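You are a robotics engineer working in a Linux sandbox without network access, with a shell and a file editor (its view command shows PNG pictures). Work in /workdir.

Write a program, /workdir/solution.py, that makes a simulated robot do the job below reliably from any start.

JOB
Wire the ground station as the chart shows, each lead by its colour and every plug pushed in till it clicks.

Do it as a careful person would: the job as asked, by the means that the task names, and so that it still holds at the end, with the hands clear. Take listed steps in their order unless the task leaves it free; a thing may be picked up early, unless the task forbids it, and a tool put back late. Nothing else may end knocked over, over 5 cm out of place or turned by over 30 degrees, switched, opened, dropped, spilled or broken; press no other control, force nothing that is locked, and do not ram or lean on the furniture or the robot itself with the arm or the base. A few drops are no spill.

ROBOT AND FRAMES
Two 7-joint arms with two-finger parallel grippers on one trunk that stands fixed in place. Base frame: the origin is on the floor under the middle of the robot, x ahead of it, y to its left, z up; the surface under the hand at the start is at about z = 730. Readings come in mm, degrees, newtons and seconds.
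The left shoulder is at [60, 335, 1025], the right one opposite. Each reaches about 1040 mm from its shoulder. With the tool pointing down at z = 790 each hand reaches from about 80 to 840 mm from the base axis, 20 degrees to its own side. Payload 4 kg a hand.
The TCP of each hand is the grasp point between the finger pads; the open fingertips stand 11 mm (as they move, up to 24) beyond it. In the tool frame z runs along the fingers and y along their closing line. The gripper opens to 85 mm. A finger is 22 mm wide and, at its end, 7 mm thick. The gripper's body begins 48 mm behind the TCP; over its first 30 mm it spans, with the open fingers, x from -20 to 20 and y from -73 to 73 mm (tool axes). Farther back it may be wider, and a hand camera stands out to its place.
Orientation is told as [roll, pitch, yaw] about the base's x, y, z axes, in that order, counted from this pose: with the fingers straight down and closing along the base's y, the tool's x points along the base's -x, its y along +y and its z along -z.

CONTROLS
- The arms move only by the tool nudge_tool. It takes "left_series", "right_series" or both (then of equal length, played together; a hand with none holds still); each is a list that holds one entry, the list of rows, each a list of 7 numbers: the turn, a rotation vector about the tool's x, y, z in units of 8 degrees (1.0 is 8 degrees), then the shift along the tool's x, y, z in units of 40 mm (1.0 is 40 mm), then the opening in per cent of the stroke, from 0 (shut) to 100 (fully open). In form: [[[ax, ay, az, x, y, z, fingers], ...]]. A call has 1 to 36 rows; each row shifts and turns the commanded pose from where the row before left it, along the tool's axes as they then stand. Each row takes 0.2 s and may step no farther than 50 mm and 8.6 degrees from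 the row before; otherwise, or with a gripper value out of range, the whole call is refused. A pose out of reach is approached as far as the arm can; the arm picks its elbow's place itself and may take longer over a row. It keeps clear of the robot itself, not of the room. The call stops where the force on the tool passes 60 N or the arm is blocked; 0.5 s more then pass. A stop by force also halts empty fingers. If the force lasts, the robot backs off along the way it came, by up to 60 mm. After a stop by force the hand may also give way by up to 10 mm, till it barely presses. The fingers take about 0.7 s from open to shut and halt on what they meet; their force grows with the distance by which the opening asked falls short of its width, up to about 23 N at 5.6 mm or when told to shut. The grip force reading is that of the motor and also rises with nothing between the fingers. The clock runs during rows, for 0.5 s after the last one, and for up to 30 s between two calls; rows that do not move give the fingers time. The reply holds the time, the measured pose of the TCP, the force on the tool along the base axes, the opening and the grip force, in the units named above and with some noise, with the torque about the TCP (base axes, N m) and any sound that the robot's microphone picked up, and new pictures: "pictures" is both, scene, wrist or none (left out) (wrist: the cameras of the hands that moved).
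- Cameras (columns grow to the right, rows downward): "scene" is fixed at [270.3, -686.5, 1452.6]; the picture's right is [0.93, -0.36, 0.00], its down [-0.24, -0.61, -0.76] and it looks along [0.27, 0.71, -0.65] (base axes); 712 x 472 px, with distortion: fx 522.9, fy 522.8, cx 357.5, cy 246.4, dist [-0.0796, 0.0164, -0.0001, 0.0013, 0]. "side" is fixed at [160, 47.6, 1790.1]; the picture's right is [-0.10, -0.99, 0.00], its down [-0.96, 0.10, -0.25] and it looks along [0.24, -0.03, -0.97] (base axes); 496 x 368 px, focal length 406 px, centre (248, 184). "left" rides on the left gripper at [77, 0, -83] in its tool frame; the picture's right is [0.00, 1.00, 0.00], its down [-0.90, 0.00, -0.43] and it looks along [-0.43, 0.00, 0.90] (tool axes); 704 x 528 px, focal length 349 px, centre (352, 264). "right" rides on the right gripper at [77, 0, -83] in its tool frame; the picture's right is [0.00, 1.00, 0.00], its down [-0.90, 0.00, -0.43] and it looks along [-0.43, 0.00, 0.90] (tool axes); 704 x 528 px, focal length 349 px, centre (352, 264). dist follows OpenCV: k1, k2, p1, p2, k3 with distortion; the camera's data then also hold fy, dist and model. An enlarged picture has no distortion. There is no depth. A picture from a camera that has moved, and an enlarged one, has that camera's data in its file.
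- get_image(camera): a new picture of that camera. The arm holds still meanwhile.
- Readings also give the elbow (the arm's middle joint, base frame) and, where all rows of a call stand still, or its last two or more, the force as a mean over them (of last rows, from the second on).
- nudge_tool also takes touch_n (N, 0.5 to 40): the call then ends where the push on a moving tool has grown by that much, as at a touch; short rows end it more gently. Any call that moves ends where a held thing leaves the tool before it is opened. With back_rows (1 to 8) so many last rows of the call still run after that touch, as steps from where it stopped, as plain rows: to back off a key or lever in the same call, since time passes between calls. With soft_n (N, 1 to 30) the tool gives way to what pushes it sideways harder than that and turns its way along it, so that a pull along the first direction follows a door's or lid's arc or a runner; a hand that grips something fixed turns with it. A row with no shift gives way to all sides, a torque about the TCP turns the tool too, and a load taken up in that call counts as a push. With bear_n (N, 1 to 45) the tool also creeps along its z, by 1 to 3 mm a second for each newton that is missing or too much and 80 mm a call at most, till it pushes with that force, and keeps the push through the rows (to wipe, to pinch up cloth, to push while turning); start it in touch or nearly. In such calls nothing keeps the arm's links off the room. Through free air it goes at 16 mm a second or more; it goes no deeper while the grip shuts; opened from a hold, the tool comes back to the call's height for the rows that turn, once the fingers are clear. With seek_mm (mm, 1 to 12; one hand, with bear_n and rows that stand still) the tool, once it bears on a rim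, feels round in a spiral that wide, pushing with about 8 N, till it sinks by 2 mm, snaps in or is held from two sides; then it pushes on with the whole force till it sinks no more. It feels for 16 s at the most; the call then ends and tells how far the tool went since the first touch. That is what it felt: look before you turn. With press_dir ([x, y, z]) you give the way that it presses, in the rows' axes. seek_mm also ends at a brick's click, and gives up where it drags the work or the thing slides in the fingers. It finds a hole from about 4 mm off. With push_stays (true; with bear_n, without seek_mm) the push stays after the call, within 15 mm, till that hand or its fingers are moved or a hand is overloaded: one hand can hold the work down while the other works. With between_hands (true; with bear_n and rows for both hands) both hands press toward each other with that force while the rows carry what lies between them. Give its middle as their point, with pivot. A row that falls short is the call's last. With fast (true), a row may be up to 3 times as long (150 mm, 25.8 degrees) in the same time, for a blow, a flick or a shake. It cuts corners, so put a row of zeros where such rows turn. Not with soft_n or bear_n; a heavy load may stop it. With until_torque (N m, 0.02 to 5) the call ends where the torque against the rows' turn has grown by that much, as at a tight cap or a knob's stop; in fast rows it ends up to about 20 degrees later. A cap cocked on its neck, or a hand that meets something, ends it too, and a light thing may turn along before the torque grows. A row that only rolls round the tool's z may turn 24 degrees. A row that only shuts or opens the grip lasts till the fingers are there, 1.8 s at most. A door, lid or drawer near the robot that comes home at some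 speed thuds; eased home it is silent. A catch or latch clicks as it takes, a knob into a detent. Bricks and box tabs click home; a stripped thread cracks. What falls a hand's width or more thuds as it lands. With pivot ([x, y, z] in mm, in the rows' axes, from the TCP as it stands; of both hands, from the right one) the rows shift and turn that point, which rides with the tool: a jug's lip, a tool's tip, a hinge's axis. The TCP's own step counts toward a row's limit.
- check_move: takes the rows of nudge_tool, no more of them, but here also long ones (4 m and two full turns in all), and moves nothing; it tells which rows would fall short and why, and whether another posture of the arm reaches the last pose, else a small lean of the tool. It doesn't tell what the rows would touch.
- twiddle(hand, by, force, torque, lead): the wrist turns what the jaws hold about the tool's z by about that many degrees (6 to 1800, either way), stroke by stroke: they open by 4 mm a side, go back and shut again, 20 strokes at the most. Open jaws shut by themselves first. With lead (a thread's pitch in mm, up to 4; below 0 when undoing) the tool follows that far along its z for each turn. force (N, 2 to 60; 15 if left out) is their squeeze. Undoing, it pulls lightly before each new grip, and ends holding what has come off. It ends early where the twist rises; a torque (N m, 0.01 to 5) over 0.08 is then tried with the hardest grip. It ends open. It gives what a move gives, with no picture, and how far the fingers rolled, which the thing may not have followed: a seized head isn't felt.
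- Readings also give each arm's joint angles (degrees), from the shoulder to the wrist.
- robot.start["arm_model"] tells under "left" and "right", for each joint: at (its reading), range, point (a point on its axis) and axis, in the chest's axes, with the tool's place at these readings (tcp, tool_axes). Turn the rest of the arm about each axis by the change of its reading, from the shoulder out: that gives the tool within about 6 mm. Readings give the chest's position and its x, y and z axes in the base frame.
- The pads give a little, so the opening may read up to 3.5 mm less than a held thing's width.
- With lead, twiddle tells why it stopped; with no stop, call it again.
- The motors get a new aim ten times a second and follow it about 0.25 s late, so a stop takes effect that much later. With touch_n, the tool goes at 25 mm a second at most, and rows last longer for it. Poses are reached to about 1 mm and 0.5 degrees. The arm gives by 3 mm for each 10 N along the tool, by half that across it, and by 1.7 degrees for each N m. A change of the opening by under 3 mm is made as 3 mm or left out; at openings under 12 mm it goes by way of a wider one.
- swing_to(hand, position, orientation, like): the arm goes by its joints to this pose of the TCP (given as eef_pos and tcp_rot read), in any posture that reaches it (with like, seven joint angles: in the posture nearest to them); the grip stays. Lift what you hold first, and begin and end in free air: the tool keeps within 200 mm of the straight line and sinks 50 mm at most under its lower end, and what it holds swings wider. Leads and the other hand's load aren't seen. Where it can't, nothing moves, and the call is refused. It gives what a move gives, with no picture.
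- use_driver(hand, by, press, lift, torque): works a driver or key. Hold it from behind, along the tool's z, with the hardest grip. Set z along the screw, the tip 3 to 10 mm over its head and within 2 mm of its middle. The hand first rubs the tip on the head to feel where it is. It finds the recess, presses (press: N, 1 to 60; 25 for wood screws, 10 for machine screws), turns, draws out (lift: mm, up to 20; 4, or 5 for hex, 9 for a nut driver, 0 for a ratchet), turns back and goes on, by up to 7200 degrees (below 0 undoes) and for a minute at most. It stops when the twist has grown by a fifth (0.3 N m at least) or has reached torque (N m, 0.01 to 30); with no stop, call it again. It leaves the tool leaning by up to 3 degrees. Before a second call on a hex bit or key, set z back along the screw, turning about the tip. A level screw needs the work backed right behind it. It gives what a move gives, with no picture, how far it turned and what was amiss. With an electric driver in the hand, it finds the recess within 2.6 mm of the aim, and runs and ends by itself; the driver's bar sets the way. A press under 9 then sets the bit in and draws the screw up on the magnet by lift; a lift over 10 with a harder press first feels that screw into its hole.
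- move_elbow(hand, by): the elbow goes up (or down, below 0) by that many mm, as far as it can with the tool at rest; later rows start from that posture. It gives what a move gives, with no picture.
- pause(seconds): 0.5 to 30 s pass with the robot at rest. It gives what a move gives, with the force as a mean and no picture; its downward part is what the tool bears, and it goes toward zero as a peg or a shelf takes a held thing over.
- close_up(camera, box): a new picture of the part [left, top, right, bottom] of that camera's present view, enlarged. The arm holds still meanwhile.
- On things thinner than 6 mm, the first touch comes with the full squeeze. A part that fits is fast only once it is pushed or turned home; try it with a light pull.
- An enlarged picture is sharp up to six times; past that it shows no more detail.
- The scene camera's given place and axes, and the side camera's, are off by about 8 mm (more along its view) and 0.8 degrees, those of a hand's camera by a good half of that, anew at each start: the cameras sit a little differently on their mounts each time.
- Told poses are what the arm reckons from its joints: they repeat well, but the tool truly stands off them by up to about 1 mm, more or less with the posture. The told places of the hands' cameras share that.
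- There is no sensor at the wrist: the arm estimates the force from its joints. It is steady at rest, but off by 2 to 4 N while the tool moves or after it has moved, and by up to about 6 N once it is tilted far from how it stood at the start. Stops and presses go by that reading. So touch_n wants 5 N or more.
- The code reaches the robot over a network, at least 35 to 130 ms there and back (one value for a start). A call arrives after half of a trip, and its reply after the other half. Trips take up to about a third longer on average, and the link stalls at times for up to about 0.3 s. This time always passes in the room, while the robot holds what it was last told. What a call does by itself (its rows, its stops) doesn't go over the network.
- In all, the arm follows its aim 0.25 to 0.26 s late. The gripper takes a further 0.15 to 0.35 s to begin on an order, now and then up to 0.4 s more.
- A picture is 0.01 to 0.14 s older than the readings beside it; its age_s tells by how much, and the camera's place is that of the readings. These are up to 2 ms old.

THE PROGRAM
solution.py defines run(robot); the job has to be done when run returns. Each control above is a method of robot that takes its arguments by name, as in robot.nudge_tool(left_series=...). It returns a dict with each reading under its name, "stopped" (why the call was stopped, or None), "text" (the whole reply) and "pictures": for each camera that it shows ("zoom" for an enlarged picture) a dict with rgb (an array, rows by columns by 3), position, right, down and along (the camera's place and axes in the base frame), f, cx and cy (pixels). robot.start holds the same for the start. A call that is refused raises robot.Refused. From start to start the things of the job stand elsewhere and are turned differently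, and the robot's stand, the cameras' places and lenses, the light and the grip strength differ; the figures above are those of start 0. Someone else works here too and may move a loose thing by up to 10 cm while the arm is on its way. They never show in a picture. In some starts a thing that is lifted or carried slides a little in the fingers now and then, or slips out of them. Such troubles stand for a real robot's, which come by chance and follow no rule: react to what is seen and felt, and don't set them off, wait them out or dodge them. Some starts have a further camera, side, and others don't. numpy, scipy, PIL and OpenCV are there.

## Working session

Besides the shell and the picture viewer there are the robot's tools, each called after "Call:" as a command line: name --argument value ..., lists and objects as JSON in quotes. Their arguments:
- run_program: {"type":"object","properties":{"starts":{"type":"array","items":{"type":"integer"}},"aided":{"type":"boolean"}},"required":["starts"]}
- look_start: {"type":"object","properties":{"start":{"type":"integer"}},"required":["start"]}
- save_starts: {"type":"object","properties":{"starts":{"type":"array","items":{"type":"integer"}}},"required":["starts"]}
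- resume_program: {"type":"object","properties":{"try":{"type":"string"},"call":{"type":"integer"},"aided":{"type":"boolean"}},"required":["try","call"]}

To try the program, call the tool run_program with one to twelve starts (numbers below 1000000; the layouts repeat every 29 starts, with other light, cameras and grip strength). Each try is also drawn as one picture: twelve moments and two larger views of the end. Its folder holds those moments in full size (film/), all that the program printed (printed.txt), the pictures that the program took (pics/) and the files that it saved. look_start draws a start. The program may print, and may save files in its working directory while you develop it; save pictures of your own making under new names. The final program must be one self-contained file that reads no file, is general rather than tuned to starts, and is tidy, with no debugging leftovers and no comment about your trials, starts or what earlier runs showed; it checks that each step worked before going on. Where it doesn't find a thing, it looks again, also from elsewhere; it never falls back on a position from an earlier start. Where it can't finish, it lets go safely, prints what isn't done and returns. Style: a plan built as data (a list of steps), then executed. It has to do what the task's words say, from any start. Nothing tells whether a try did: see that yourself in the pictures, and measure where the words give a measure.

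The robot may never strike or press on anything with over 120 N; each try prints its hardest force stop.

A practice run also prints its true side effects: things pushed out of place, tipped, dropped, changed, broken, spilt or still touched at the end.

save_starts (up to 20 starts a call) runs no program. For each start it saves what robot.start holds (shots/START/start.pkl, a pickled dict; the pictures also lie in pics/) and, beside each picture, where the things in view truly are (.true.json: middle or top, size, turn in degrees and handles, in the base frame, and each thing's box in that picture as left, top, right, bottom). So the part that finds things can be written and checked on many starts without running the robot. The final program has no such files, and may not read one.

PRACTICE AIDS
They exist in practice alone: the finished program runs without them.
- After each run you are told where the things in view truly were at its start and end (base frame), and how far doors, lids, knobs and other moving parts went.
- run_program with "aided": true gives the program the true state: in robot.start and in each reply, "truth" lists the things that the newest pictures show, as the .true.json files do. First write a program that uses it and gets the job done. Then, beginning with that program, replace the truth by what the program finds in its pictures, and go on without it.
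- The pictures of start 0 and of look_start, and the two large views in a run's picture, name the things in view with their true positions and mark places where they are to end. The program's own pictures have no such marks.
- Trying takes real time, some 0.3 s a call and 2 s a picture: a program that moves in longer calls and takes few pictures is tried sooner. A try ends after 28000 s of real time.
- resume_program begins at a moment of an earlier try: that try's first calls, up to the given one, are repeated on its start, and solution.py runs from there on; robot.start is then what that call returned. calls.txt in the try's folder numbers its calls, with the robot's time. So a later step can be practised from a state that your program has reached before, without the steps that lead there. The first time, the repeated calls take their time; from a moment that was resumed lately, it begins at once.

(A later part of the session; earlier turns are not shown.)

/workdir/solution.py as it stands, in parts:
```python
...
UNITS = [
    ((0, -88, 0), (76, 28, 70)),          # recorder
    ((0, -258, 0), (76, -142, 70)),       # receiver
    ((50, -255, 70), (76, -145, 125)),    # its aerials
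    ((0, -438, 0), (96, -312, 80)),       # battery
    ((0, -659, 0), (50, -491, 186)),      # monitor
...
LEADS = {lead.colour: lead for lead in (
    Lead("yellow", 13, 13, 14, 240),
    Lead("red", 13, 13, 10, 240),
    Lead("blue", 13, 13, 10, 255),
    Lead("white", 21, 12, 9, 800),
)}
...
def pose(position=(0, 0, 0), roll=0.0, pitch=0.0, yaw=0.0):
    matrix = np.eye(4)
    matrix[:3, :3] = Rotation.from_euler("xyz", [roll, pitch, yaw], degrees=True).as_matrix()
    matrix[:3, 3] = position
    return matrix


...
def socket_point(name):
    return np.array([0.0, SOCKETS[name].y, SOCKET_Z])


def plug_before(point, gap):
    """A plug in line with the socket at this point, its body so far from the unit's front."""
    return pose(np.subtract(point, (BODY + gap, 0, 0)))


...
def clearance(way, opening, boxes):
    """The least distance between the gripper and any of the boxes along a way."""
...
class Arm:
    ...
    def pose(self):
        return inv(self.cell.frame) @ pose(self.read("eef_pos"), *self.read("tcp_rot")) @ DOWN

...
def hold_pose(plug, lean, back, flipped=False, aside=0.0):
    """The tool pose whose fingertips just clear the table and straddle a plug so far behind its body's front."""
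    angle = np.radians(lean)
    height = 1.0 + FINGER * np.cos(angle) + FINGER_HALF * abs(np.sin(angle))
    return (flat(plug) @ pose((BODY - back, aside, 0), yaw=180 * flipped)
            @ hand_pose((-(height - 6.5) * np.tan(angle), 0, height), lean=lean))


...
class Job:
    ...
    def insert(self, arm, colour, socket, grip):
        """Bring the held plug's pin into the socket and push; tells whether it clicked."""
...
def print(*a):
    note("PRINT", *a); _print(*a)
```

```bash
cd /workdir && cat src/c_robot.py src/d_plan.py
```

```text
# ---------------------------------------------------------------- the robot

STROKE = 85.0
FINGER = 24.0            # how far the nearly shut fingertips stand beyond the TCP
FINGER_HALF = 11.0
WRIST = 310.0            # from the TCP back to the wrist's middle
WRIST_REACH = (247.0, 722.0)
CAMERA = (77.0, 0.0, -83.0)
TRAVEL_Z = 225.0         # a TCP at this height is above everything on the table's near half
DOWN = np.diag([-1.0, 1.0, -1.0, 1.0])


def hand_pose(position, yaw=0.0, lean=0.0):
    """The tool pointing down, its fingers swung forward by the lean."""
    return pose(position, pitch=-lean, yaw=yaw) @ DOWN


def backed(tool, distance):
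    return tool @ pose((0, 0, -distance))


def raised(tool, level):
    return shifted(tool, (0, 0, max(level - tool[2, 3], 0)))


def gripper_points(opening):
    """Points on the gripper's skin, in the tool frame."""
    half = opening / 2
    boxes = [((-11, 0, -15), (11, half + 7, FINGER)), ((-11, 0, -18), (11, half + 14, 15)),
             ((-15, 0, -35), (15, half + 34, -20)), ((-19, 0, -55), (19, max(half + 44, 58), -35)),
             ((-20, 0, -85), (20, max(half + 53, 64), -55)), ((-38, 0, -230), (38, 38, -105)),
             ((-54, 0, -124), (-30, 20, -88)), ((64, 0, -118), (99, 20, -87)), ((38, 0, -175), (82, 45, -138))]
    points = []
    for low, high in boxes:
        grid = lattice(*[np.linspace(a, b, int(np.ceil((b - a) / 13)) + 1) for a, b in zip(low, high)]).reshape(-1, 3)
        points.append(grid[((grid == high) | (grid == low) & [True, False, True]).any(1)])
    points = np.concatenate(points)
    return np.concatenate([points, points * [1, -1, 1]])


def clearance(way, opening, boxes):
    """The least distance between the gripper and any of the boxes along a way."""
    skin = gripper_points(opening)
    points = np.concatenate([apply(tool, skin) for tool in way[:1] + sampled(way, 8, 6)])
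    least = 30.0
    for low, high in boxes:
        near = np.all((points > np.subtract(low, 30)) & (points < np.add(high, 30)), axis=1)
        least = box_distance(points[near], low, high).min(initial=least)
    return float(least)


class Arm:
    """One arm with its gripper and camera; poses are in the station frame."""

    def __init__(self, cell, side):
        self.cell, self.side = cell, side
        self.sign = 1.0 if side == "left" else -1.0
        start = cell.robot.start
        self.opening = min(start[side + "_gripper_width"], STROKE)
        self.posture = list(start[side + "_joint angles"])
        self.shoulder = np.add(start["chest position"], (60.0, 333.0 * self.sign, 0.0))

    def read(self, name):
        return self.cell.reading[f"{self.side}_{name}"]

    @property
    def pose(self):
        return inv(self.cell.frame) @ pose(self.read("eef_pos"), *self.read("tcp_rot")) @ DOWN

    @property
    def force(self):
        return np.array(self.read("contact_force")) @ self.cell.frame[:3, :3]

    @property
    def parking(self):
        return inv(self.cell.frame) @ hand_pose((400, 580 * self.sign, 1060))

    def is_at(self, tool, distance=5.0, angle=3.0):
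        return norm(self.pose[:3, 3] - tool[:3, 3]) < distance and norm(turn_between(self.pose, tool)) < angle

    def reach_margin(self, way):
        """How far the wrist stays within the range of distances that the elbow allows."""
        wrists = [(self.cell.frame @ backed(tool, WRIST))[:3, 3] for tool in way[:1] + sampled(way, 15, 6)]
        distances = norm(np.array(wrists) - self.shoulder, axis=1)
        return float(min(distances.min() - WRIST_REACH[0], WRIST_REACH[1] - distances.max()))

    def rows(self, way, step=45.0, turn=8.0):
        poses = [self.pose] + sampled([self.pose] + list(way), step, turn)
        return [[*(turn_between(first, second) / 8).tolist(), *((inv(first) @ second)[:3, 3] / 40).tolist(),
                 100 * self.opening / STROKE] for first, second in zip(poses, poses[1:])]

    def still(self, count):
        return [[0.0] * 6 + [100 * self.opening / STROKE]] * count

    def can_follow(self, way):
        try:
            reply = self.cell.robot.check_move(**{self.side + "_series": [self.rows(way, 400, 90)]})
        except self.cell.robot.Refused:
            return False
        note("check", self.side, reply["text"][:200])
        return "every row is in reach" in reply["text"]

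    def move(self, way, step=45.0, rest=0, **options):
        """Follow a way; tells whether the arm got through without being stopped."""
        return self.cell.play({self: self.rows(way, step) + self.still(rest)}, **options)

    def travel(self, way, step=45.0, rest=0, **options):
        if not self.move(way, step, rest, **options) or not self.is_at(way[-1]):
            raise Trouble(f"the {self.side} hand did not get where it was sent")

    def settle(self, tool):
        """Take out what a longer move leaves of error."""
        for _ in range(2):
            if not self.is_at(tool, 0.35, 0.4):
                self.move([tool], rest=1)

    def set_fingers(self, opening):
        self.opening = min(opening, STROKE)
        self.cell.play({self: self.still(1) + self.still(2)})

    def press(self, force, rows=5):
        """Push into the units' front with a force, aiming a little upward as the arm sags under it."""
        direction = np.array([0.99, 0, 0.14]) @ self.pose[:3, :3]
        self.cell.play({self: self.still(rows)}, bear_n=force, press_dir=direction.tolist())

    def ease(self, idle):
        """Take the push off, so that the hand stands still when it lets go."""
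        for _ in range(4):
            push = (idle - self.force)[0]
            if push < 4:
                return
            self.move([shifted(self.pose, (-push / 1.8, 0, 0))], step=4, rest=2)

    def swing(self, tool):
        """Go by the joints to a pose in free air, in a posture like the arm's first one."""
        target = self.cell.frame @ tool @ DOWN
        angles = Rotation.from_matrix(target[:3, :3]).as_euler("xyz", degrees=True)
        try:
            self.cell.take(self.cell.robot.swing_to(hand=self.side, position=target[:3, 3].tolist(),
                                                    orientation=angles.tolist(), like=self.posture))
        except self.cell.robot.Refused:
            pass

    def look(self, point=None, span=None):
        """A picture, or an enlarged one that is so many mm wide round a point."""
        robot = self.cell.robot
        if point is None:
            return self.cell.view(self.side, robot.get_image(camera=self.side)["pictures"][self.side])
        lens = self.cell.lenses[self.side]
        lens.pose = self.pose @ self.cell.seats[self.side] @ self.cell.mounts[self.side]
        lens.eye = lens.pose[:3, 3]
        size = np.array(lens.rgb.shape[1::-1])
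        box = size * np.clip(span * lens.scale(point) / size[0], 1 / 6, 1)
        corner = np.clip(lens.project(point) - box / 2, 0, size - box)
        reply = robot.close_up(camera=self.side, box=[int(round(v)) for v in (*corner, *(corner + box))])
        return self.cell.view(self.side, reply["pictures"]["zoom"])


class Cell:
    """The robot, with what has been learnt of its cameras and of the station's place."""

    def __init__(self, robot):
        self.robot, self.reading = robot, robot.start
        self.frame = pose((0, 0, TABLE_Z))
        self.clicks = 0
        self.arms = [Arm(self, "left"), Arm(self, "right")]
        self.mounts = {arm.side: np.eye(4) for arm in self.arms}
        self.lenses = {arm.side: self.view(arm.side, robot.start["pictures"][arm.side]) for arm in self.arms}
        self.seats = {arm.side: inv(arm.pose) @ self.lenses[arm.side].pose for arm in self.arms}
        self.tables = {side: np.array([150.0, 135.0, 110.0]) for side in self.mounts}

    def view(self, side, picture):
        return View(picture, side, self.frame, self.mounts[side])

    def colours(self, view, learn=False):
        """A view's colour maps. The table's hue is learnt from wide views, its brightness from each."""
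        seen, known = table_colour(view), self.tables[view.side]
        if seen is not None and learn:
            known = self.tables[view.side] = seen
        return colour_maps(view, known if seen is None else known * seen[1] / known[1])

    def take(self, reply):
        self.reading = reply
        heard = str(reply.get("heard", ""))
        self.clicks += "snap" in heard or "click" in heard
        note_reply(self, reply)

    def play(self, series, **options):
        """Play each arm's rows together; tells whether they ran to their end."""
        length = max(map(len, series.values()))
        series = {arm: rows + arm.still(length - len(rows)) for arm, rows in series.items()}
        for first in range(0, length, 36):
            try:
                self.take(self.robot.nudge_tool(
                    **{arm.side + "_series": [rows[first:first + 36]] for arm, rows in series.items()}, **options))
            except self.robot.Refused as refusal:
                raise Trouble(f"a move was refused: {refusal}") from refusal
            if self.reading["stopped"]:
                return False
        return True

    def fly(self, targets, strict=True):
        """Bring empty hands to poses above the travel height, together."""
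        targets = {arm: tool for arm, tool in targets.items() if not arm.is_at(tool, 3, 1)}
        if targets:
            self.play({arm: arm.rows([raised(arm.pose, TRAVEL_Z), tool]) + arm.still(1) for arm, tool in targets.items()})
        for arm, tool in targets.items():
            if strict and not arm.is_at(tool, 15, 5):
                arm.move([tool], rest=1)
                if not arm.is_at(tool, 15, 5):
                    arm.swing(tool)

    def other(self, arm):
        return self.arms[arm is self.arms[0]]

    def make_room(self, arm):
        self.fly({self.other(arm): self.other(arm).parking})


# ---------------------------------------------------------------- what lies on the table

End = namedtuple("End", "colour socket plug cord covers")
Place = namedtuple("Place", "penalty back aside opening")

CROWDED = 45.0           # a place for the fingers with this penalty has something in their way
CORD = 4.0               # a cord's thickness


def is_long(colour):
    """Whether a lead has so much slack that it hardly binds the others."""
    return LEADS[colour].cord > 500


def flat(plug, level=0.0):
    return pose((*plug[:2, 3], level), yaw=heading(plug))


def finger_prints(plug, width, back, aside, opening, thickness):
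    """The points of the table that the fingers come down on and sweep while they shut."""
    xs = BODY - back + np.arange(-13, 12.1, 1.5)
    points = [lattice(xs, side * np.arange(width / 2 + 3, opening / 2 + side * aside + thickness, 1.0), [0])
              for side in (1, -1)]
    return apply(flat(plug), np.concatenate([part.reshape(-1, 3) for part in points]))


def finger_places(plug, lead, sight):
    """Ways to set the fingers down round a plug, the clearest first."""
    ground = Ground([sight], plug[:2, 3] - 50, np.minimum(plug[:2, 3] + 50, (-1, np.inf)), 0.7)
    local = apply(inv(flat(plug, 6)), ground.points)
    own = box_distance(local, (-TAIL - 8, -2.5, -9), (BODY + lead.pin, 2.5, 9)) < 2.5
    own |= box_distance(local, (-BODY, -lead.width / 2, -9), (BODY, lead.width / 2, 9)) < 2.5
    own = ndimage.binary_dilation(own, iterations=3) & (ground.maps[lead.colour] > 0.2) | own
    taken = np.max([ground.maps[colour] for colour in LEADS], 0) > 0.5
    taken = ndimage.binary_opening(taken & ~own, iterations=2)
    bodies = ground.distance_from(ground.distance_from(~taken) > 4) < 4.5
    from_cords, from_bodies = ground.distance_from(taken), ground.distance_from(bodies)
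    places = []
    for back, (aside, play) in itertools.product((18, 21, 15, 24, 12), ((0, 13), (0, 8), (2.5, 12), (-2.5, 12))):
        opening = lead.width + play
        gaps = np.append(ground.read(from_cords, finger_prints(plug, lead.width, back, aside, opening, 7.5)),
                         ground.read(from_bodies, finger_prints(plug, lead.width, back, aside, opening, 14)))
        penalty = abs(back - 18) * 0.6 + 13 - play + abs(aside) + 3 * max(3 - gaps.min(), 0)
        places.append(Place(penalty + (gaps < 0.2).sum() + CROWDED * (gaps.min() < 0.2), back, aside, opening))
    return sorted(places)


class Survey:
    """The loose ends of the leads and the room between them, from pictures taken from above."""

    def __init__(self, sights, wired):
        self.sights, self.wired = sights, wired
        self.ground = ground = Ground(sights, (-400, -950), (-1, 340), 1.25)
        self.leads = {colour: ndimage.binary_opening(ground.maps[colour] > 0.5) for colour in LEADS}
        bare = ndimage.binary_dilation(np.any(list(self.leads.values()), 0), iterations=2) | (ground.maps["table"] > 0.5)
        self.inland = ground.distance_from(ndimage.binary_opening(~bare, iterations=5))
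        self.ends = [end for colour in CHART for end in self.loose_ends(colour)]

    def sight_of(self, plug):
        """The sight that shows a plug and its cord most steeply."""
        point = apply(plug, (-TAIL, 0, 0))
        return min(self.sights, key=lambda sight: norm(sight.view.eye - point) + 1e3 * (
            sight.view.sample(sight.usable, point[None, None]).item() < 0.5 and plug[2, 3] < SOCKET_Z))

    def room(self, colour, long_too=True):
        """The distance of each place from the other leads."""
        masks = [mask for other, mask in self.leads.items() if other != colour and (long_too or not is_long(other))]
        return self.ground.distance_from(np.any(masks, 0))

    def loose_ends(self, colour):
        """A lead's ends that are in no socket yet. One whose plug is hidden is traced from the other end."""
        free = [socket for socket in CHART[colour] if socket not in self.wired]
        if not free:
            return []
        plugs = [plug for score, plug in self.ground.plugs(colour, len(free)) if score > 0.72]
        anchors = plugs + [plug_before(socket_point(socket), 0) for socket in CHART[colour] if socket in self.wired]
        found = [(plug, self.sight_of(plug), trace_cord(self.sight_of(plug), colour, plug)) for plug in plugs]
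        if anchors and len(plugs) < len(free):
            found.append((None, self.sight_of(anchors[0]), trace_cord(self.sight_of(anchors[0]), colour, anchors[0])[::-1]))
        found.sort(key=lambda item: -item[2][0, 1])
        return [End(colour, socket, plug, cord, covers(sight, colour, cord))
                for socket, (plug, sight, cord) in zip(free, found)]

    def is_loose(self, colour):
        return any(socket not in self.wired for socket in CHART[colour])

    def is_half_wired(self, colour):
        return sum(socket in self.wired for socket in CHART[colour]) == 1

    @staticmethod
    def pinned_by(end):
        """The leads that would be lifted or looped if this end's plug were taken up."""
        return [other for other, distance in end.covers.items()
                if distance < (45 if is_long(other) else 150 if is_long(end.colour) else np.inf)]

    def awkwardness(self, end):
        """What speaks against wiring this end next."""
        if end.plug is None:
            return 250.0
        left, right = (SOCKETS[socket].y for socket in CHART[end.colour])
        zones = [(left, left), (right, right)] if is_long(end.colour) else [(right, left)]
        shaded = sum(low - 25 < other.cord[3, 1] < high + 25 and other.cord[3, 0] > -150
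                     for other in self.ends if other.colour != end.colour for low, high in zones)
        outward = (SOCKETS[end.socket].y - end.plug[1, 3]) * (1 if end.socket == CHART[end.colour][0] else -1)
        return (sum(200 if self.is_loose(other) else 100 for other in self.pinned_by(end))
                + 20 * sum(map(self.is_loose, end.covers))
                + 60 * (finger_places(end.plug, LEADS[end.colour], self.sight_of(end.plug))[0].penalty > CROWDED)
                + 9 * shaded + 5 * is_long(end.colour)
                + (-8 if self.is_half_wired(end.colour) else -np.tanh(outward / 50)))

    def resting_places(self, end, plug):
        """Free places of the table where a plug would lie handy for its socket, as (cost, pose), the best first."""
        room = np.minimum(self.room(end.colour), self.inland)
        outline = lattice(np.arange(-30, 25, 4), np.arange(-24, 25, 4), [0]).reshape(-1, 3)
        spots = []
        for x, y, yaw in itertools.product((-45, -60, -80, -105, -130), range(-180, 181, 20), (0, 25, -25)):
            spot = pose((x, SOCKETS[end.socket].y + y, LEADS[end.colour].height / 2), yaw=yaw)
            gaps = self.ground.read(room, apply(spot, outline))
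            moved = norm(spot[:2, 3] - plug[:2, 3])
            if (moved > 15 or abs(wrapped(heading(plug) - yaw)) > 20) and not self.is_taut(end, TAIL, spot[:3, 3]):
                spots.append((0.05 * (moved + abs(y) + abs(yaw) + abs(x + 80)) + max(8 - gaps.min(), 0)
                              + 0.5 * (gaps < 1).sum(), spot))
        return sorted(spots, key=lambda item: item[0])

    def is_taut(self, end, distance, points):
        """Whether the point so far along a lead would pull at its wired other end if brought to these places."""
        tails = [socket_point(socket) - (BODY + TAIL, 0, 0) for socket in CHART[end.colour] if socket in self.wired]
        free = 0.85 * (LEADS[end.colour].cord + BODY + TAIL - distance)
        return np.any([norm(points - tail, axis=-1) > free for tail in tails], 0)

    def pulls(self, end):
        """Ways to draw a plug into the open by its cord, as (cost, place to pinch, shift), the best first."""
        read, chain = self.ground.read, end.cord[:85:4] * (1, 1, 0)
        room, from_short = self.room(end.colour), self.room(end.colour, long_too=False)
        whole = not is_long(end.colour) and not self.is_half_wired(end.colour)
        sockets = [end.socket] + [socket for socket in CHART[end.colour] if socket != end.socket]
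        shifts = np.array([apply(pose(yaw=yaw), (length, 0, 0)) for yaw in range(0, 360, 20) for length in (40, 70, 100, 135)])

        def plug_cost(middle, front, socket):
            yaw = abs(np.degrees(np.arctan2((front - middle)[:, 1], (front - middle)[:, 0])))
            return (1.5 * np.maximum(28 - read(room, middle), 0) + 2 * np.maximum(35 - read(self.inland, middle), 0)
                    + np.maximum(front[:, 0] + 45, 0) + 0.15 * np.maximum(yaw - 45, 0)
                    + 0.06 * norm(middle[:, :2] - (-85, SOCKETS[socket].y), axis=1))

        options = []
        for index in range(3, min(len(chain) - (3 if whole else 6), 14)):
            along = chain[index - 1] - chain[index + 1]
            site = pose(chain[index], yaw=np.degrees(np.arctan2(along[1], along[0])))
            gaps = read(np.minimum(room, self.inland), finger_prints(site, CORD, BODY, 0, 22, 9))
            chains = dragged(chain, index, shifts)
            trailing = chains if whole else chains[:, :index + 3]
            points = np.concatenate([trailing[:, 1:] * part + trailing[:, :-1] * (1 - part) for part in (0, 0.33, 0.67)], 1)
            swept = chain[index] + shifts[:, None] * np.linspace(0.2, 1, 14)[:, None]
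            costs = (3 * max(5 - gaps.min(), 0) + 2 * (gaps < 0.5).sum() + 0.04 * norm(shifts, axis=1)
                     + plug_cost(chains[:, 1], chains[:, 0], sockets[0])
                     + (0.6 * plug_cost(chains[:, -2], chains[:, -1], sockets[1]) if whole else 0)
                     + 3 * np.maximum(14 - read(from_short, points).min(1), 0)
                     + 2 * np.maximum(20 - read(from_short, swept).min(1), 0)
                     + 0.4 * np.maximum(15 - read(np.minimum(room, self.inland), swept).min(1), 0))
            usable = (norm(chains[:, 1] - chain[1], axis=1) > 20) & ~self.is_taut(end, 4 * LINK * index, swept[:, -1])
            options += [(costs[k], site, shifts[k]) for k in np.argsort(costs + 1e4 * ~usable)[:4] if usable[k]]
        return sorted(options, key=lambda option: option[0])


# ---------------------------------------------------------------- planning a move

HOVER = 45.0             # how far above its hold the hand takes its last look at a plug
CARRY_Z = 62.0           # a plug at this height passes over those that are plugged in
STAND_OFF = 14.0         # from the pin's tip to the unit while the plug is measured in the fingers

Hold = namedtuple("Hold", "tool opening penalty")
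Move = namedtuple("Move", "arm hold way target cost")


def hold_pose(plug, lean, back, flipped=False, aside=0.0):
    """The tool pose whose fingertips just clear the table and straddle a plug so far behind its body's front."""
    angle = np.radians(lean)
    height = 1.0 + FINGER * np.cos(angle) + FINGER_HALF * abs(np.sin(angle))
    return (flat(plug) @ pose((BODY - back, aside, 0), yaw=180 * flipped)
            @ hand_pose((-(height - 6.5) * np.tan(angle), 0, height), lean=lean))


def approaches(tool):
    """Ways from the travel height down to a low pose: upright, or along the fingers."""
    hover = backed(tool, HOVER)
    far = backed(tool, (TRAVEL_Z - tool[2, 3]) / -tool[2, 2])
    return [[raised(hover, TRAVEL_Z), hover, tool], [far, hover, tool]]


def carry_way(tool, grip, plug):
    """The way of a tool that lifts its plug, carries it over and lowers it to a pose."""
    start, end = tool @ grip, plug
    return [part @ inv(grip) for part in (start, raised(start, CARRY_Z), raised(end, CARRY_Z), end)]


def stand_off(socket, lead):
    return shifted(plug_before(socket_point(socket), lead.pin + STAND_OFF), (0, 0, -6))


def upright(grip):
    """The turn of a plug between flat fingers: only its pitch about their closing line is free."""
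    axis = grip[:3, 0] * (1, 0, 1) / np.hypot(grip[0, 0], grip[2, 0])
    across = np.array([0.0, np.sign(grip[1, 1]), 0.0])
    turn = np.eye(4)
    turn[:3, :3] = np.stack([axis, across, np.cross(axis, across)], 1)
    return turn


class Planner:
    """Finds moves that the arms can reach and at which the grippers clear the units and the wired plugs."""

    def __init__(self, cell, wired):
        self.cell, self.wired = cell, wired

    def wired_boxes(self, but=None):
        return [(socket_point(name) - (BODY + TAIL + 10, LEADS[colour].width / 2, 12),
                 socket_point(name) + (0, LEADS[colour].width / 2, 7))
                for name, colour in self.wired.items() if name != but]

    def is_clear(self, way, opening, but=None):
        return clearance(way, opening, UNITS + self.wired_boxes(but)) > 3

    def holds(self, plug, places, leans, flips):
        """The holds on a plug at which the gripper touches nothing else, with the ways down to them."""
        for place, lean, flipped in itertools.product(places, leans, flips):
            tool = hold_pose(plug, lean, place.back, flipped, place.aside)
            ways = [way for way in approaches(tool) if self.is_clear(way, place.opening)]
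            if ways:
                turned = max(abs(heading(tool @ DOWN)) - 60, 0)
                yield Hold(tool, place.opening, place.penalty + 2 * leans.index(lean) + turned / 15), ways

    def moves(self, hold, ways, onward, target=None, cost=0.0):
        """The arms that can take a hold and then follow a way, the cost growing as their reach gets tight."""
        for arm, way in itertools.product(self.cell.arms, ways):
            margin = arm.reach_margin(way + onward)
            if margin > 0:
                across = -arm.sign * np.mean([apply(self.cell.frame, tool[:3, 3])[1] for tool in (way[-1], onward[-1])])
                yield Move(arm, hold, way + onward, target,
                           cost + hold.penalty + max(25 - margin, 0) / 5 + max(across, -50) / 40)

    def wiring_moves(self, plug, lead, socket, places):
        """Moves that take a plug from where it lies into its socket."""
        home = plug_before(socket_point(socket), 0)
        for hold, ways in self.holds(plug, places, [25, 16, 30, 6], [False]):
            grip = inv(hold.tool) @ flat(plug, lead.height / 2)
            grip[1, 3] = 0
            onward = carry_way(hold.tool, grip, stand_off(socket, lead))
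            onward += [part @ inv(grip) for part in (shifted(home, (-lead.pin - 3, 0, 0)), home)]
            if self.is_clear(onward, lead.width + 4):
                yield from self.moves(hold, ways, onward + [backed(onward[-1], HOVER)])

    def shifting_moves(self, plug, lead, socket, places, spots):
        """Moves that only lay a plug down at one of the spots from which it can go straight into its socket."""
        free = [Place(0, 18, 0, lead.width + 13)]
        spots = ((cost, spot) for cost, spot in spots
                 if any(move.arm.reach_margin(move.way[:3]) > 12 for move in self.wiring_moves(spot, lead, socket, free)))
        spots = list(itertools.islice(spots, 6))
        for hold, ways in self.holds(plug, places, [10, 0, 22, -12, -22], [False, True]):
            grip = inv(hold.tool) @ flat(plug, lead.height / 2)
            for cost, spot in spots:
                onward = carry_way(hold.tool, grip, spot)
                onward.append(backed(onward[-1], HOVER))
                if self.is_clear(onward, hold.opening):
                    yield from self.moves(hold, ways, onward, spot, cost)

    def pulling_moves(self, pulls):
        """Moves that pinch a cord and draw it along the table."""
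        for cost, site, shift in pulls:
            for hold, ways in self.holds(site, [Place(0, BODY, 0, 22)], [0, 8, -8], [False, True]):
                onward = [hold.tool, shifted(hold.tool, shift), backed(shifted(hold.tool, shift), HOVER)]
                if self.is_clear(onward, hold.opening):
                    yield from self.moves(hold, ways, onward, shift, cost)

    def pushing_moves(self, socket, gap):
        """Moves that set the fingertips behind the body of a plug that stands so far out of its socket."""
        corner = socket_point(socket) - (gap + 2 * BODY + 4, 0, 1.5)
        for rank, lean in enumerate((22, 12, 30, 3)):
            tool = hand_pose((0, 0, 0), lean=lean)
            tool = shifted(tool, corner - apply(tool, (-FINGER_HALF, 0, FINGER)))
            onward = [shifted(tool, (gap + 4, 0, 0))]
            ways = [way for way in approaches(tool) if self.is_clear(way + onward, 22, but=socket)]
            yield from self.moves(Hold(tool, 22, 2 * rank), ways, onward)

    def first_feasible(self, moves):
        """The cheapest of the moves that the robot's own check lets through."""
        moves = sorted(moves, key=lambda move: move.cost)
        for arm in dict.fromkeys(move.arm for move in moves):
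            self.cell.make_room(arm)
            kinds = {}
            for move in moves:
                if move.arm is arm:
                    kinds.setdefault((*np.round(move.hold.tool[:3, :3].ravel(), 1), round(move.way[0][0, 3] / 30)), move)
            for move in list(kinds.values())[:8]:
                if arm.can_follow(move.way):
                    note("move", arm.side, "lean", np.degrees(np.arcsin(move.hold.tool[2, 0])), "yaw", heading(move.hold.tool @ DOWN),
                         "cost", move.cost, "open", move.hold.opening, move.target if np.ndim(move.target) < 2 else move.target[:3, 3])
                    return move
        return None
```

```bash
cd /workdir && cat src/e_job.py src/z_debug.py; cat dev/build.py dev/lg.sh
```

```text
# ---------------------------------------------------------------- the job

HOME = 3.0               # a plug whose body stands no farther off its unit is home


class Job:
    def __init__(self, robot):
        self.cell = Cell(robot)
        self.wired = {}                  # socket -> colour of the plug that is in it
        self.home = set()                # sockets whose plugs are known to be all the way in
        self.planner = Planner(self.cell, self.wired)
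        self.efforts = Counter()         # per socket, the tries at wiring it so far
        self.pulls = Counter()           # per lead, how often it was drawn by its cord

    # ------------------------------------------------------------ finding the station

    def find_station(self):
        cell, candidates = self.cell, []
        for arm in cell.arms:
            arm.opening = STROKE
        for x, y, yaw, lean in ((420, 170, 0, 30), (420, 300, -10, 25), (380, 150, 0, 15), (480, 170, 0, 38)):
            cell.fly({arm: hand_pose((x, y * arm.sign, 235), yaw * arm.sign, lean) for arm in cell.arms}, strict=False)
            for arm in cell.arms:
                candidates += socket_candidates(arm.look())
            row, count = match_row(candidates)
            if count >= 6:
                cell.frame = cell.frame @ row
                return
        raise Trouble("the row of sockets was not found")

    def calibrate_cameras(self):
        cell, views = self.cell, []
        stations = ((-90, 160, 0, 30), (-70, 320, -28, 22), (-110, 170, 0, 0), (-70, 150, 30, 22), (-120, 230, 0, 15))
        for x, y, yaw, lean in stations:
            cell.fly({arm: hand_pose((x, ROW_MIDDLE + y * arm.sign, TRAVEL_Z), yaw * arm.sign, lean)
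                      for arm in cell.arms}, strict=False)
            views += [arm.look() for arm in cell.arms]
        for reach in (18, 3):
            cell.frame, cell.mounts, counts = calibrate(views, cell.frame, cell.mounts, reach)
        note("frame", cell.frame[:3, 3], heading(cell.frame))
        if min(counts.values()) < 8:
            raise Trouble("the cameras saw too few sockets to be calibrated")

    # ------------------------------------------------------------ looking at the leads

    def sight(self, arm, point=None, span=None):
        """A view with its colour maps and the pixels that neither fingers nor wired plugs cover."""
        view = arm.look(point, span)
        usable = np.zeros(view.rgb.shape[:2], np.float32)
        usable[:max(int(view.project(apply(arm.pose, (FINGER_HALF, 0, 12)))[1]) - 4, 0)] = 1
        return Sight(view, self.cell.colours(view, learn=point is None), usable)

    def survey(self):
        """Look over the table; from further places too while a plug is missing."""
        cell, sights = self.cell, []
        for arm in cell.arms:
            arm.opening = STROKE
        for stations in (((-85, 115), (-85, -115)), ((-170, 0), (-120, 260), (-120, -260))):
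            for x, y in stations:
                cell.fly({arm: hand_pose((x, ROW_MIDDLE + y + 230 * arm.sign, 260), lean=-10) for arm in cell.arms},
                         strict=False)
                sights += [self.sight(arm) for arm in cell.arms]
            for view, _, usable in sights:
                for low, high in self.planner.wired_boxes():
                    corners = lattice(*zip(np.add(low, (8, -2, 3)), np.add(high, (0, 2, 2)))).reshape(-1, 3)
                    cv2.fillConvexPoly(usable, hull_of(view.project(corners)).astype(np.int32), 0.0)
            survey = Survey(sights, self.wired)
            note_survey(survey)
            if sum(end.plug is not None for end in survey.ends) + len(self.wired) == len(SOCKETS):
                break
        return survey

    def look_down(self, point, eye, lean, span):
        """An enlarged sight of a point from the nearer hand, its camera above the given place."""
        cell = self.cell
        arm = max(cell.arms, key=lambda arm: arm.sign * apply(cell.frame, point)[1])
        tool = hand_pose((0, 0, TRAVEL_Z + 10), lean=lean)
        arm.opening = STROKE
        cell.fly({arm: shifted(tool, np.append(eye - apply(tool, CAMERA)[:2], 0)),
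                  cell.other(arm): cell.other(arm).parking})
        return self.sight(arm, point, span)

    def inspect(self, colour, guess):
        """Look straight down on a loose plug. Returns its pose and the sight of it."""
        point = guess[:3, 3]
        sight = self.look_down(point, (min(point[0], -40), point[1]), -10, 170)
        score, plug = Ground([sight], point[:2] - 45, np.minimum(point[:2] + 45, (-1, np.inf)), 0.5).plugs(colour, 1)[0]
        plug, share = fit_plug([sight], LEADS[colour], plug, np.array([5, 5, 1, 2, 2, 10.0]), (3, 1.5, 1))
        note_plug("inspect", self, colour, plug, score, share)
        if score < 0.65 or share < 0.4:
            raise Trouble(f"the {colour} plug is not where it was seen")
        return plug, sight

    def gap_at(self, socket):
        """How far the plug in a socket stands out, or None if none is seen there from two places."""
        point = socket_point(socket) - (2 * BODY, 0, 0)
        for x, y in ((-150, 0), (-190, 25)):
            gap = seat_gap(self.look_down(point, (x, point[1] + y), 0, 110), self.wired[socket], socket)
            note_seat(self, socket, gap)
            if gap is not None:
                return gap
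        return None

    # ------------------------------------------------------------ handling a lead

    @contextmanager
    def handling(self, move):
        """Bring the hand over its hold; whatever then happens, it ends empty at the travel height."""
        arm = move.arm
        try:
            arm.opening = move.hold.opening
            arm.travel(move.way[:1])
            arm.travel(move.way[1:2], step=30, rest=1)
            yield arm
        except Exception:
            self.lay_down(arm)
            raise
        finally:
            self.withdraw(arm)

    def withdraw(self, arm):
        """Let go and rise to the travel height."""
        if arm.opening == 0:
            arm.set_fingers(max(arm.read("gripper_width"), 10) + 9)
        if arm.pose[2, 3] < TRAVEL_Z - 5:
            ways = [way[::-1] for way in approaches(arm.pose)]
            way = max(ways, key=lambda way: min(clearance(way[1:], arm.opening, UNITS), arm.reach_margin(way) + 5, 8))
            arm.move(way[1:], step=25)

    def lay_down(self, arm):
        """Lower what is still in the fingers to the table, well clear of the units."""
        width = arm.read("gripper_width")
        if arm.opening == 0 and width > 2:
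            skin = apply(arm.pose, gripper_points(width))
            tips = apply(arm.pose, (0, 0, FINGER))
            clear = shifted(arm.pose, (min(-65 - tips[0], 0), 0, 0))
            way = [clear, shifted(clear, (0, 0, min(1.5 - skin[:, 2].min(), 0)))]
            arm.move(way if arm.reach_margin(way) > 0 else [shifted(way[1], (-clear[0, 3] + arm.pose[0, 3], 0, 0))],
                     step=8, touch_n=7)

    @staticmethod
    def check_hold(arm, colour):
        if abs(arm.read("gripper_width") - LEADS[colour].width) > 2:
            raise Trouble(f"the fingers do not hold the {colour} plug")

    def pick(self, move, colour, plug, sight):
        """Take a plug after a second look from close by. Returns its pose in the tool frame."""
        arm, lead = move.arm, LEADS[colour]
        close = self.sight(arm, plug[:3, 3], 90)
        seen, _ = fit_plug([sight, close], lead, plug, np.array([4, 4, 3, 6, 6, 4.0]), (4, 2, 1.2))
        seen, share = fit_plug([close], lead, seen, np.array([2, 2, 0.5, 2, 1, 1.5]), (2, 1))
        note_plug("hover", self, colour, seen, 0, share)
        if share < 0.35:
            raise Trouble(f"the {colour} plug is not where it was seen")
        tool = flat(seen) @ inv(flat(plug)) @ move.hold.tool
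        if not arm.move([backed(tool, 16), tool], step=8, touch_n=7):
            if arm.pose[2, 3] > tool[2, 3] + 5:
                raise Trouble(f"the fingers met something above the {colour} plug")
            arm.move([shifted(arm.pose, (0, 0, 0.8))])
        arm.set_fingers(0)
        note("down", arm.pose[:3, 3] - tool[:3, 3], arm.read("gripper_width"), arm.read("grasp_force"))
        self.check_hold(arm, colour)
        grip = inv(arm.pose) @ seen
        return pose((grip[0, 3], 0, grip[2, 3])) @ upright(grip)

    def carry(self, arm, colour, grip, target):
        arm.travel(carry_way(arm.pose, grip, target)[1:], step=20, rest=1, touch_n=12)
        self.check_hold(arm, colour)

    def measure(self, arm, colour, socket, grip):
        """The plug's pose in the tool frame and its socket's place, both from one picture."""
        lead = LEADS[colour]
        sight = self.sight(arm, apply(arm.pose @ grip, (BODY, 0, 3)), 70)
        plug, share = fit_plug([sight], lead, arm.pose @ grip, np.array([2.5, 2, 1.5, 1.5, 4, 0.7]), (4, 2, 1, 0.6))
        point = trace_rim(sight.view, SOCKETS[socket].shape, socket_point(socket), 3.0)
        note_plug("held", self, colour, plug, 0, share)
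        note("  grip change", (inv(grip) @ inv(arm.pose) @ plug)[:3, 3], turn_between(arm.pose @ grip, plug),
             "socket", None if point is None else point - socket_point(socket))
        if share < 0.35:
            raise Trouble(f"the {colour} plug has slipped in the fingers")
        grip = inv(arm.pose) @ plug
        grip = pose(apply(grip, (BODY + lead.pin, 0, 0))) @ upright(grip) @ pose((-BODY - lead.pin, 0, 0))
        return grip, socket_point(socket) if point is None else point

    def insert(self, arm, colour, socket, grip):
        """Bring the held plug's pin into the socket and push; tells whether it clicked."""
        cell, lead = self.cell, LEADS[colour]
        for y, z in ((0, 0), (0, 1.4), (0, -1.4), (1.4, 0), (-1.4, 0)):
            grip, point = self.measure(arm, colour, socket, grip)
            ready, home = (plug_before(point + (0, y, z), gap) @ inv(grip) for gap in (lead.pin + 4, -1))
            if clearance([home], lead.width, UNITS) < 0:
                raise Trouble(f"the {colour} plug sits badly in the fingers")
            arm.travel([ready], step=8, rest=1)
            arm.settle(ready)
            self.check_hold(arm, colour)
            idle, clicks = arm.force, cell.clicks
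            arm.move([home], step=2, touch_n=7)
            note("touch", -(arm.pose - home)[:3, 3] - (1, 0, 0), arm.force - idle)
            entered = False
            for force in (20, 24, 28):
                if cell.clicks == clicks:
                    arm.press(force)
                    gap = point[0] - apply(arm.pose @ grip, (BODY, 0, 0))[0]
                    note("press", force, -(arm.pose - home)[:3, 3] - (1, 0, 0), arm.force - idle)
                    entered = entered or gap < lead.pin - 2.5
                    if not entered or gap < 1:
                        break
            arm.ease(idle)
            if entered or cell.clicks > clicks:
                self.check_hold(arm, colour)
                return cell.clicks > clicks
            arm.travel([ready, stand_off(socket, lead) @ inv(grip)], step=5, rest=1)
            self.check_hold(arm, colour)
        raise Trouble(f"the {colour} plug did not enter {socket}")

    def pull_clear(self, survey, end):
        """Pinch a lead's cord and draw its plug along the table into the open."""
        self.pulls[end.colour] += 1
        pulls = survey.pulls(end)
        move = (self.planner.first_feasible(self.planner.pulling_moves(pulls[:8]))
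                or self.planner.first_feasible(self.planner.pulling_moves(pulls[8:])))
        if move is None:
            raise Trouble(f"no way to reach the {end.colour} plug was found")
        note_pull(survey, end, move)
        with self.handling(move) as arm:
            tool = move.hold.tool
            arm.move([backed(tool, 10)], step=10, touch_n=7)
            arm.move([shifted(tool, (0, 0, -4))], step=2.5, touch_n=6)
            note("pinch at", arm.pose[:3, 3] - tool[:3, 3])
            if arm.pose[2, 3] > tool[2, 3] + 4:
                raise Trouble(f"the fingers met something above the {end.colour} cord")
            arm.move([shifted(arm.pose, (0, 0, 1))])
            arm.set_fingers(0)
            start = shifted(arm.pose, (0, 0, 4))
            arm.move([start])
            note("pinched", arm.read("gripper_width"))
            arm.move([shifted(start, move.target)], step=8, touch_n=10)
            note("pulled", arm.read("gripper_width"), arm.pose[:3, 3] - start[:3, 3])

    def push_home(self, socket, gap):
        """Push a plug that stands in its socket by the back of its body; tells whether it clicked."""
        move = self.planner.first_feasible(self.planner.pushing_moves(socket, gap))
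        if move is None:
            raise Trouble(f"no way to push the plug at {socket} was found")
        with self.handling(move) as arm:
            clicks = self.cell.clicks
            if arm.move([move.hold.tool], step=8, rest=1, touch_n=7):
                arm.settle(move.hold.tool)
                arm.set_fingers(0)
                idle = arm.force
                note("shoulder", arm.read("gripper_width"))
                for force in (28, 38):
                    if self.cell.clicks == clicks:
                        arm.press(force, rows=8)
                        note("push", force, arm.pose[:3, 3] - move.hold.tool[:3, 3], arm.force - idle, arm.read("gripper_width"))
                arm.ease(idle)
        return self.cell.clicks > clicks

    # ------------------------------------------------------------ steps

    def wire_next_plug(self):
        """Wire the end that is handiest now. One that cannot be taken as it lies is first laid better."""
        for _ in range(6):
            survey = self.survey()
            if not survey.ends:
                raise Trouble("no loose plug was found")
            costs = [survey.awkwardness(end) + 12 * self.efforts[end.socket] for end in survey.ends]
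            end = survey.ends[int(np.argmin(costs))]
            note("ends", [(e.colour[0], e.socket[-6:], round(c), e.covers) for e, c in zip(survey.ends, costs)], "->", end.socket)
            self.efforts[end.socket] += 1
            if self.try_end(survey, end):
                if end.socket not in self.home:
                    self.confirm_plug(end.socket)
                return
        raise Trouble("no plug came to lie so that it could be wired")

    def try_end(self, survey, end):
        """One move toward wiring an end; tells whether its plug is now in the socket."""
        planner, colour, socket, lead = self.planner, end.colour, end.socket, LEADS[end.colour]
        may_pull = self.pulls[colour] < 3 or self.efforts[socket] % 3 == 0
        move = None
        if end.plug is not None and not (may_pull and survey.pinned_by(end)):
            plug, sight = self.inspect(colour, end.plug)
            places = finger_places(plug, lead, sight)
            note("places", [tuple(np.round(place, 1).tolist()) for place in places[:2]])
            places = [place for place in places[:8] if place.penalty < (CROWDED if may_pull else places[0].penalty + 30)]
            move = planner.first_feasible(planner.wiring_moves(plug, lead, socket, places))
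            if move is None and places:
                spots = survey.resting_places(end, plug)
                move = planner.first_feasible(planner.shifting_moves(plug, lead, socket, places[:3], spots))
        if move is None:
            self.pull_clear(survey, end)
            return False
        with self.handling(move) as arm:
            grip = self.pick(move, colour, plug, sight)
            if move.target is not None:
                self.carry(arm, colour, grip, shifted(move.target, (0, 0, 2)))
                return False
            self.carry(arm, colour, grip, stand_off(socket, lead))
            if self.insert(arm, colour, socket, grip):
                self.home.add(socket)
            self.wired[socket] = colour
            note("WIRED", socket, socket in self.home)
        return True

    def confirm_plug(self, socket):
        """See that a plug is all the way in its socket, and push it home if it is not."""
        for _ in range(3):
            gap = self.gap_at(socket)
            if gap is None:
                self.home.discard(socket)
                raise Trouble(f"the {self.wired.pop(socket)} plug is not in {socket}")
            if gap < HOME and socket in self.home:
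                return
            self.home.discard(socket)
            if self.push_home(socket, gap) or gap < HOME:
                self.home.add(socket)
        if socket not in self.home:
            raise Trouble(f"the plug at {socket} did not click")

    def check_socket(self, socket):
        """The last check of a socket; a plug that has come out, or never got in, is wired now."""
        while socket not in self.wired:
            self.wire_next_plug()
        self.confirm_plug(socket)

    def park(self):
        self.cell.fly({arm: arm.parking for arm in self.cell.arms})


Step = namedtuple("Step", "action arguments tries")


def build_plan():
    plan = [Step(Job.find_station, (), 2), Step(Job.calibrate_cameras, (), 2)]
    plan += [Step(Job.wire_next_plug, (), 6) for _ in SOCKETS]
    plan += [Step(Job.check_socket, (socket,), 4) for socket in SOCKETS]
    return plan


def execute(job, step):
    """Try a step till it works; tells whether it did."""
    for _ in range(step.tries):
        try:
            note("STEP", step.action.__name__, *step.arguments)
            step.action(job, *step.arguments)
            return True
        except Exception as trouble:
            note_exception(trouble)
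            print(f"{step.action.__name__}: {trouble}")
    return False


def run(robot):
    job = Job(robot)
    for step in build_plan():
        if not execute(job, step):
            break
    execute(job, Step(Job.park, (), 2))
    missing = [socket for socket in SOCKETS if socket not in job.home]
    print("Not done, no plug is home at: " + ", ".join(missing) if missing else "All leads are wired.")


# ================= development only =================
import pickle, time, traceback
np.set_printoptions(precision=1, suppress=True, linewidth=200)
DBG = dict(surveys=[], log=[], calls=0, pics=0, n=0, truth={}, fits=[], clock=0.0)
def _fmt(v):
    if isinstance(v, (float, np.floating)): return f"{v:.2f}"
    if isinstance(v, tuple): return "(" + " ".join(_fmt(x) for x in v) + ")"
    return str(v)
def note(*a):
    DBG['log'].append(f"[{DBG['calls']:3d} {DBG['clock']:5.0f}] " + " ".join(_fmt(v) for v in a))
def note_reply(cell, r):
    DBG['clock'] = r['clock']
    if r['stopped'] or r.get('heard'): note("  reply", (r['stopped'] or '')[:110], r.get('heard', ''))
    extra = [l for l in r['text'].split('\n') if not l.startswith(('left_','right_','chest','clock','left j','right j','stopped','heard'))]
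    if extra: note("  text", str(extra)[:240])
def _save(tag, im):
    DBG['n'] += 1
    cv2.imwrite(f"d{DBG['n']:03d}_{DBG['calls']:03d}_{tag}.jpg", im[..., ::-1], [1, 88])
def note_fit(sights, lead, guess, plug, edges, shares):
    view = sights[-1].view; _, scale, points, normals, found, good = edges[-1]
    im = np.ascontiguousarray(view.rgb.copy())
    for u in view.project(apply(plug, points)): cv2.circle(im, tuple(np.round(u).astype(int).tolist()), 1, (0, 255, 255), -1)
    for u, g in zip(found, good):
        if g: cv2.circle(im, tuple(np.round(u).astype(int).tolist()), 1, (255, 0, 255), -1)
    DBG['fit_im'] = im[::-1, ::-1]
    DBG['fits'].append(dict(calls=DBG['calls'], lead=tuple(lead), guess=guess, plug=plug, shares=shares,
        views=[dict(pose=v.pose, focal=v.focal, centre=v.centre, side=v.side, rgb=cv2.imencode('.jpg', v.rgb, [1, 96])[1]) for v, _, _ in sights]))
def note_plug(tag, job, colour, plug, score, share):
    w = job.cell.frame @ plug @ pose(((LEADS[colour].pin - 10) / 2, 0, 0))
    T = [t for t in DBG['truth'].get('things', []) if t['name'] == colour + ' plug']
    err = ''
    if T:
        t = min(T, key=lambda t: norm(np.array(t['centre']) - w[:3, 3]))
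        err = f"err {w[:3,3]-t['centre']} {wrapped(heading(w)-t['yaw']-90):.0f} tilt {t.get('tilt')}"
    note(tag, colour, plug[:3, 3], Rotation.from_matrix(plug[:3, :3]).as_euler('xyz', degrees=True), "score", float(score), "share", float(share), err)
    if 'fit_im' in DBG: _save(tag + '_' + colour, DBG['fit_im'])
def _ground_im(g):
    m = g.maps
    im = m['table'][..., None] * np.array([70, 60, 40]) + m['yellow'][..., None] * np.array([255, 255, 0]) + m['red'][..., None] * np.array([255, 0, 0]) + m['blue'][..., None] * np.array([0, 90, 255]) + m['white'][..., None] * 255
    return np.ascontiguousarray(im.clip(0, 255).astype(np.uint8))
def _px(g, p): return tuple(np.round((np.asarray(p)[:2] - g.low) / g.pitch).astype(int).tolist()[::-1])
def _crop(im): return im[::-1, ::-1][:250, 70:930]
def note_survey(s):
    g = s.ground; im = _ground_im(g)
    for e in s.ends:
        for p in e.cord[::3]: cv2.circle(im, _px(g, p), 0, (0, 160, 0), -1)
        cv2.circle(im, _px(g, e.cord[0]), 3, (0, 255, 0) if e.plug is not None else (255, 0, 255), -1)
    _save('ground', _crop(im))
    DBG['surveys'].append(dict(calls=DBG['calls'], wired=dict(s.wired), views=[dict(pose=v.pose, focal=v.focal, centre=v.centre, side=v.side, rgb=cv2.imencode('.jpg', v.rgb, [1, 96])[1], usable=cv2.imencode('.png', u.astype(np.uint8))[1]) for v, _, u in s.sights]))
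def note_pull(s, end, move):
    g = s.ground; im = _ground_im(g); p = apply(move.hold.tool, (0, 0, FINGER))
    cv2.arrowedLine(im, _px(g, p), _px(g, p + move.target), (0, 255, 255), 2)
    _save('ground_pull', _crop(im))
def note_seat(job, socket, gap):
    w = apply(job.cell.frame, socket_point(socket))
    T = [t for t in DBG['truth'].get('things', []) if t['name'].endswith(' plug')]
    note("gap", socket, gap, min(T, key=lambda t: norm(np.array(t['centre']) - w))['centre'] if T else '')
def note_exception(e):
    if not isinstance(e, Trouble): note(traceback.format_exc())
class _Spy:
    def __init__(s, robot): s._r = robot; s.start = robot.start; s.Refused = robot.Refused
    def __getattr__(s, name):
        f = getattr(s._r, name)
        def call(**kw):
            DBG['calls'] += 1
            r = f(**kw)
            if 'truth' in r and r.get('pictures'):
                t = r['truth']; DBG['truth'] = t if isinstance(t, dict) else {'things': t}
            return r
        return call
_run = run
def run(robot):
    t = time.process_time()
    try:
        _run(_Spy(robot))
    except Exception:
        note(traceback.format_exc()); raise
    finally:
        note("cpu", time.process_time() - t)
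        open('log.txt', 'w').write("\n".join(DBG['log']) + "\n")
        pickle.dump(DBG['fits'], open('fits.pkl', 'wb')); pickle.dump(DBG['surveys'], open('surveys.pkl', 'wb'))
_print = print
def print(*a):
    note("PRINT", *a); _print(*a)
import sys, ast
src=''.join(open(f'src/{n}.py').read() for n in ('a_head','b_vision','c_robot','d_plan','e_job'))
if 'final' in sys.argv:
    lines=src.split('\n'); drop=set()
    for n in ast.walk(ast.parse(src)):
        if isinstance(n,ast.Expr) and isinstance(n.value,ast.Call) and getattr(n.value.func,'id','').startswith('note'):
            drop|=set(range(n.lineno-1,n.end_lineno))
    src='\n'.join(l for i,l in enumerate(lines) if i not in drop)
else:
    src+=open('src/z_debug.py').read()
    for a in sys.argv[1:]: src+=open(a).read()
ast.parse(src); open('solution.py','w').write(src); print(len(src.split('\n')),'lines')
#!/bin/bash
# brief log
grep -v "check \|  text\|force on the tool changed\|inspect \|hover \|  grip change\|seat \|STEP\| down \| held \|calib" $1/log.txt | cut -c1-${2:-200}
```

```bash
cd /workdir && cp -r src src_v2 && cat dev/t10.py | head -50; ls runs; cat > /tmp/t.py <<'EOF'
import sys; sys.path.insert(0,'/workdir')
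from solution import *
for sock,col in (("monitor 12 V","blue"),("monitor VIDEO","white"),("battery OUT A","red"),("receiver 12 V","red")):
    lead=LEADS[col]
    print(sock)
    for lean in (6,16,25,30,35,40):
        row=[]
        for back in (12,15,18,21,24):
            plug=pose((-100,0,lead.height/2))
            tool=hold_pose(plug,lean,back)
            grip=inv(tool)@plug
            home=plug_before(socket_point(sock),0)@inv(grip)
            row.append(round(clearance([home],lead.width+4,UNITS),1))
        print(' ',lean,row)
EOF
python3 /tmp/t.py
```

```text
import sys,pickle,json,time,glob
def note(*a): print('  ',*a)
def note_fit(*a): pass
exec(''.join(open(f'src/{n}.py').read() for n in ('a_head','b_vision','c_robot','d_plan')))
np.set_printoptions(precision=1,suppress=True,linewidth=170)
frame=pose((524.2,249,730.8)); M={'left':twist([3.1,1.,1.2,-.4,-.4,.3]),'right':twist([-1.5,2,-1.1,-.1,0,.4])}
def load(f):
    p=json.load(open(f)); p['rgb']=cv2.imread(f[:-4]+'png')[...,::-1]; side='left' if 'left' in f else 'right'
    v=View(p,side,frame,M[side]); u=np.zeros(v.rgb.shape[:2],np.float32); u[:330]=1
    return Sight(v,colour_maps(v,table_colour(v)),u)
fs=[f for f in sorted(glob.glob('runs/008_start0/pics/*t.json'))[2:] if json.load(open(f))['position'][2]>1085]
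print([f[-14:] for f in fs])
W=[{}, {'recorder AV IN':'yellow'}]; W.append({**W[1],'receiver AV OUT':'yellow'}); W+= [W[2]]*3
W.append({**W[2],'battery OUT A':'red'}); W.append({**W[-1],'battery OUT B':'blue'}); W.append({**W[-1],'monitor 12 V':'blue'}); W.append({**W[-1],'recorder SCREEN':'white'})
for k in (0,1,2,6,9):
    S=[load(f) for f in fs[2*k:2*k+2]]; wired=W[k]
    for name,colour in wired.items():
        low,high=socket_point(name) - (BODY + TAIL + 10, LEADS[colour].width / 2, 12), socket_point(name) + (0, LEADS[colour].width / 2, 7)
        for view,_,usable in S:
            corners = lattice(*zip(np.add(low, (8, -2, 3)), np.add(high, (0, 2, 2)))).reshape(-1, 3)
            cv2.fillConvexPoly(usable, hull_of(view.project(corners)).astype(np.int32), 0.0)
    t=time.time(); s=Survey(S,wired); print(k,'t',time.time()-t)
    for e in s.ends:
        print('  ',e.colour,e.socket,e.cord[0],e.covers,round(s.awkwardness(e),1))
        if s.pinned_by(e):
            t=time.time(); P=s.pulls(e); print('      pulls',round(time.time()-t,2),[(round(c),p[:2,3].round(),sh[:2].round()) for c,p,sh in P[:3]])
003_start0
004_start0
004_start14
004_start20
004_start22
004_start26
004_start27
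005_start0
006_start0
007_start0
008_start0
008_start7
009_start0
009_start11
009_start12
009_start25
009_start26
009_start8
monitor 12 V
  6 [-20.8, -22.5, -24.5, -21.5, -18.5]
  16 [-9.7, -8.1, -8.9, -9.2, -6.2]
  25 [-10.0, -7.0, -4.0, -1.0, 2.0]
  30 [-0.3, 1.0, 4.0, 6.0, 8.5]
  35 [1.3, 3.9, 5.7, 8.3, 11.0]
  40 [3.8, 5.7, 8.3, 10.5, 12.6]
monitor VIDEO
  6 [-20.8, -22.5, -24.5, -21.5, -18.5]
  16 [-9.7, -8.1, -8.9, -9.2, -6.2]
  25 [-10.0, -7.0, -4.0, -1.0, 2.0]
  30 [-0.8, 1.0, 3.8, 5.7, 8.2]
  35 [1.3, 3.4, 5.4, 8.1, 10.6]
  40 [3.4, 5.5, 8.2, 10.1, 12.3]
battery OUT A
  6 [0.6, 3.6, 6.6, 9.6, 12.6]
  16 [0.7, 3.7, 6.7, 9.7, 12.7]
  25 [1.6, 4.6, 7.6, 10.6, 13.6]
  30 [2.5, 5.5, 8.5, 11.5, 14.5]
  35 [3.6, 6.6, 9.6, 12.6, 15.6]
  40 [4.9, 7.9, 10.9, 13.9, 16.9]
receiver 12 V
  6 [0.6, 3.6, 6.6, 9.6, 12.6]
  16 [0.7, 3.7, 6.7, 9.7, 12.7]
  25 [1.6, 4.6, 7.6, 10.6, 13.6]
  30 [2.5, 5.5, 8.5, 11.5, 14.5]
  35 [3.6, 6.6, 9.6, 12.6, 15.6]
  40 [4.9, 7.9, 10.9, 13.9, 16.9]
```

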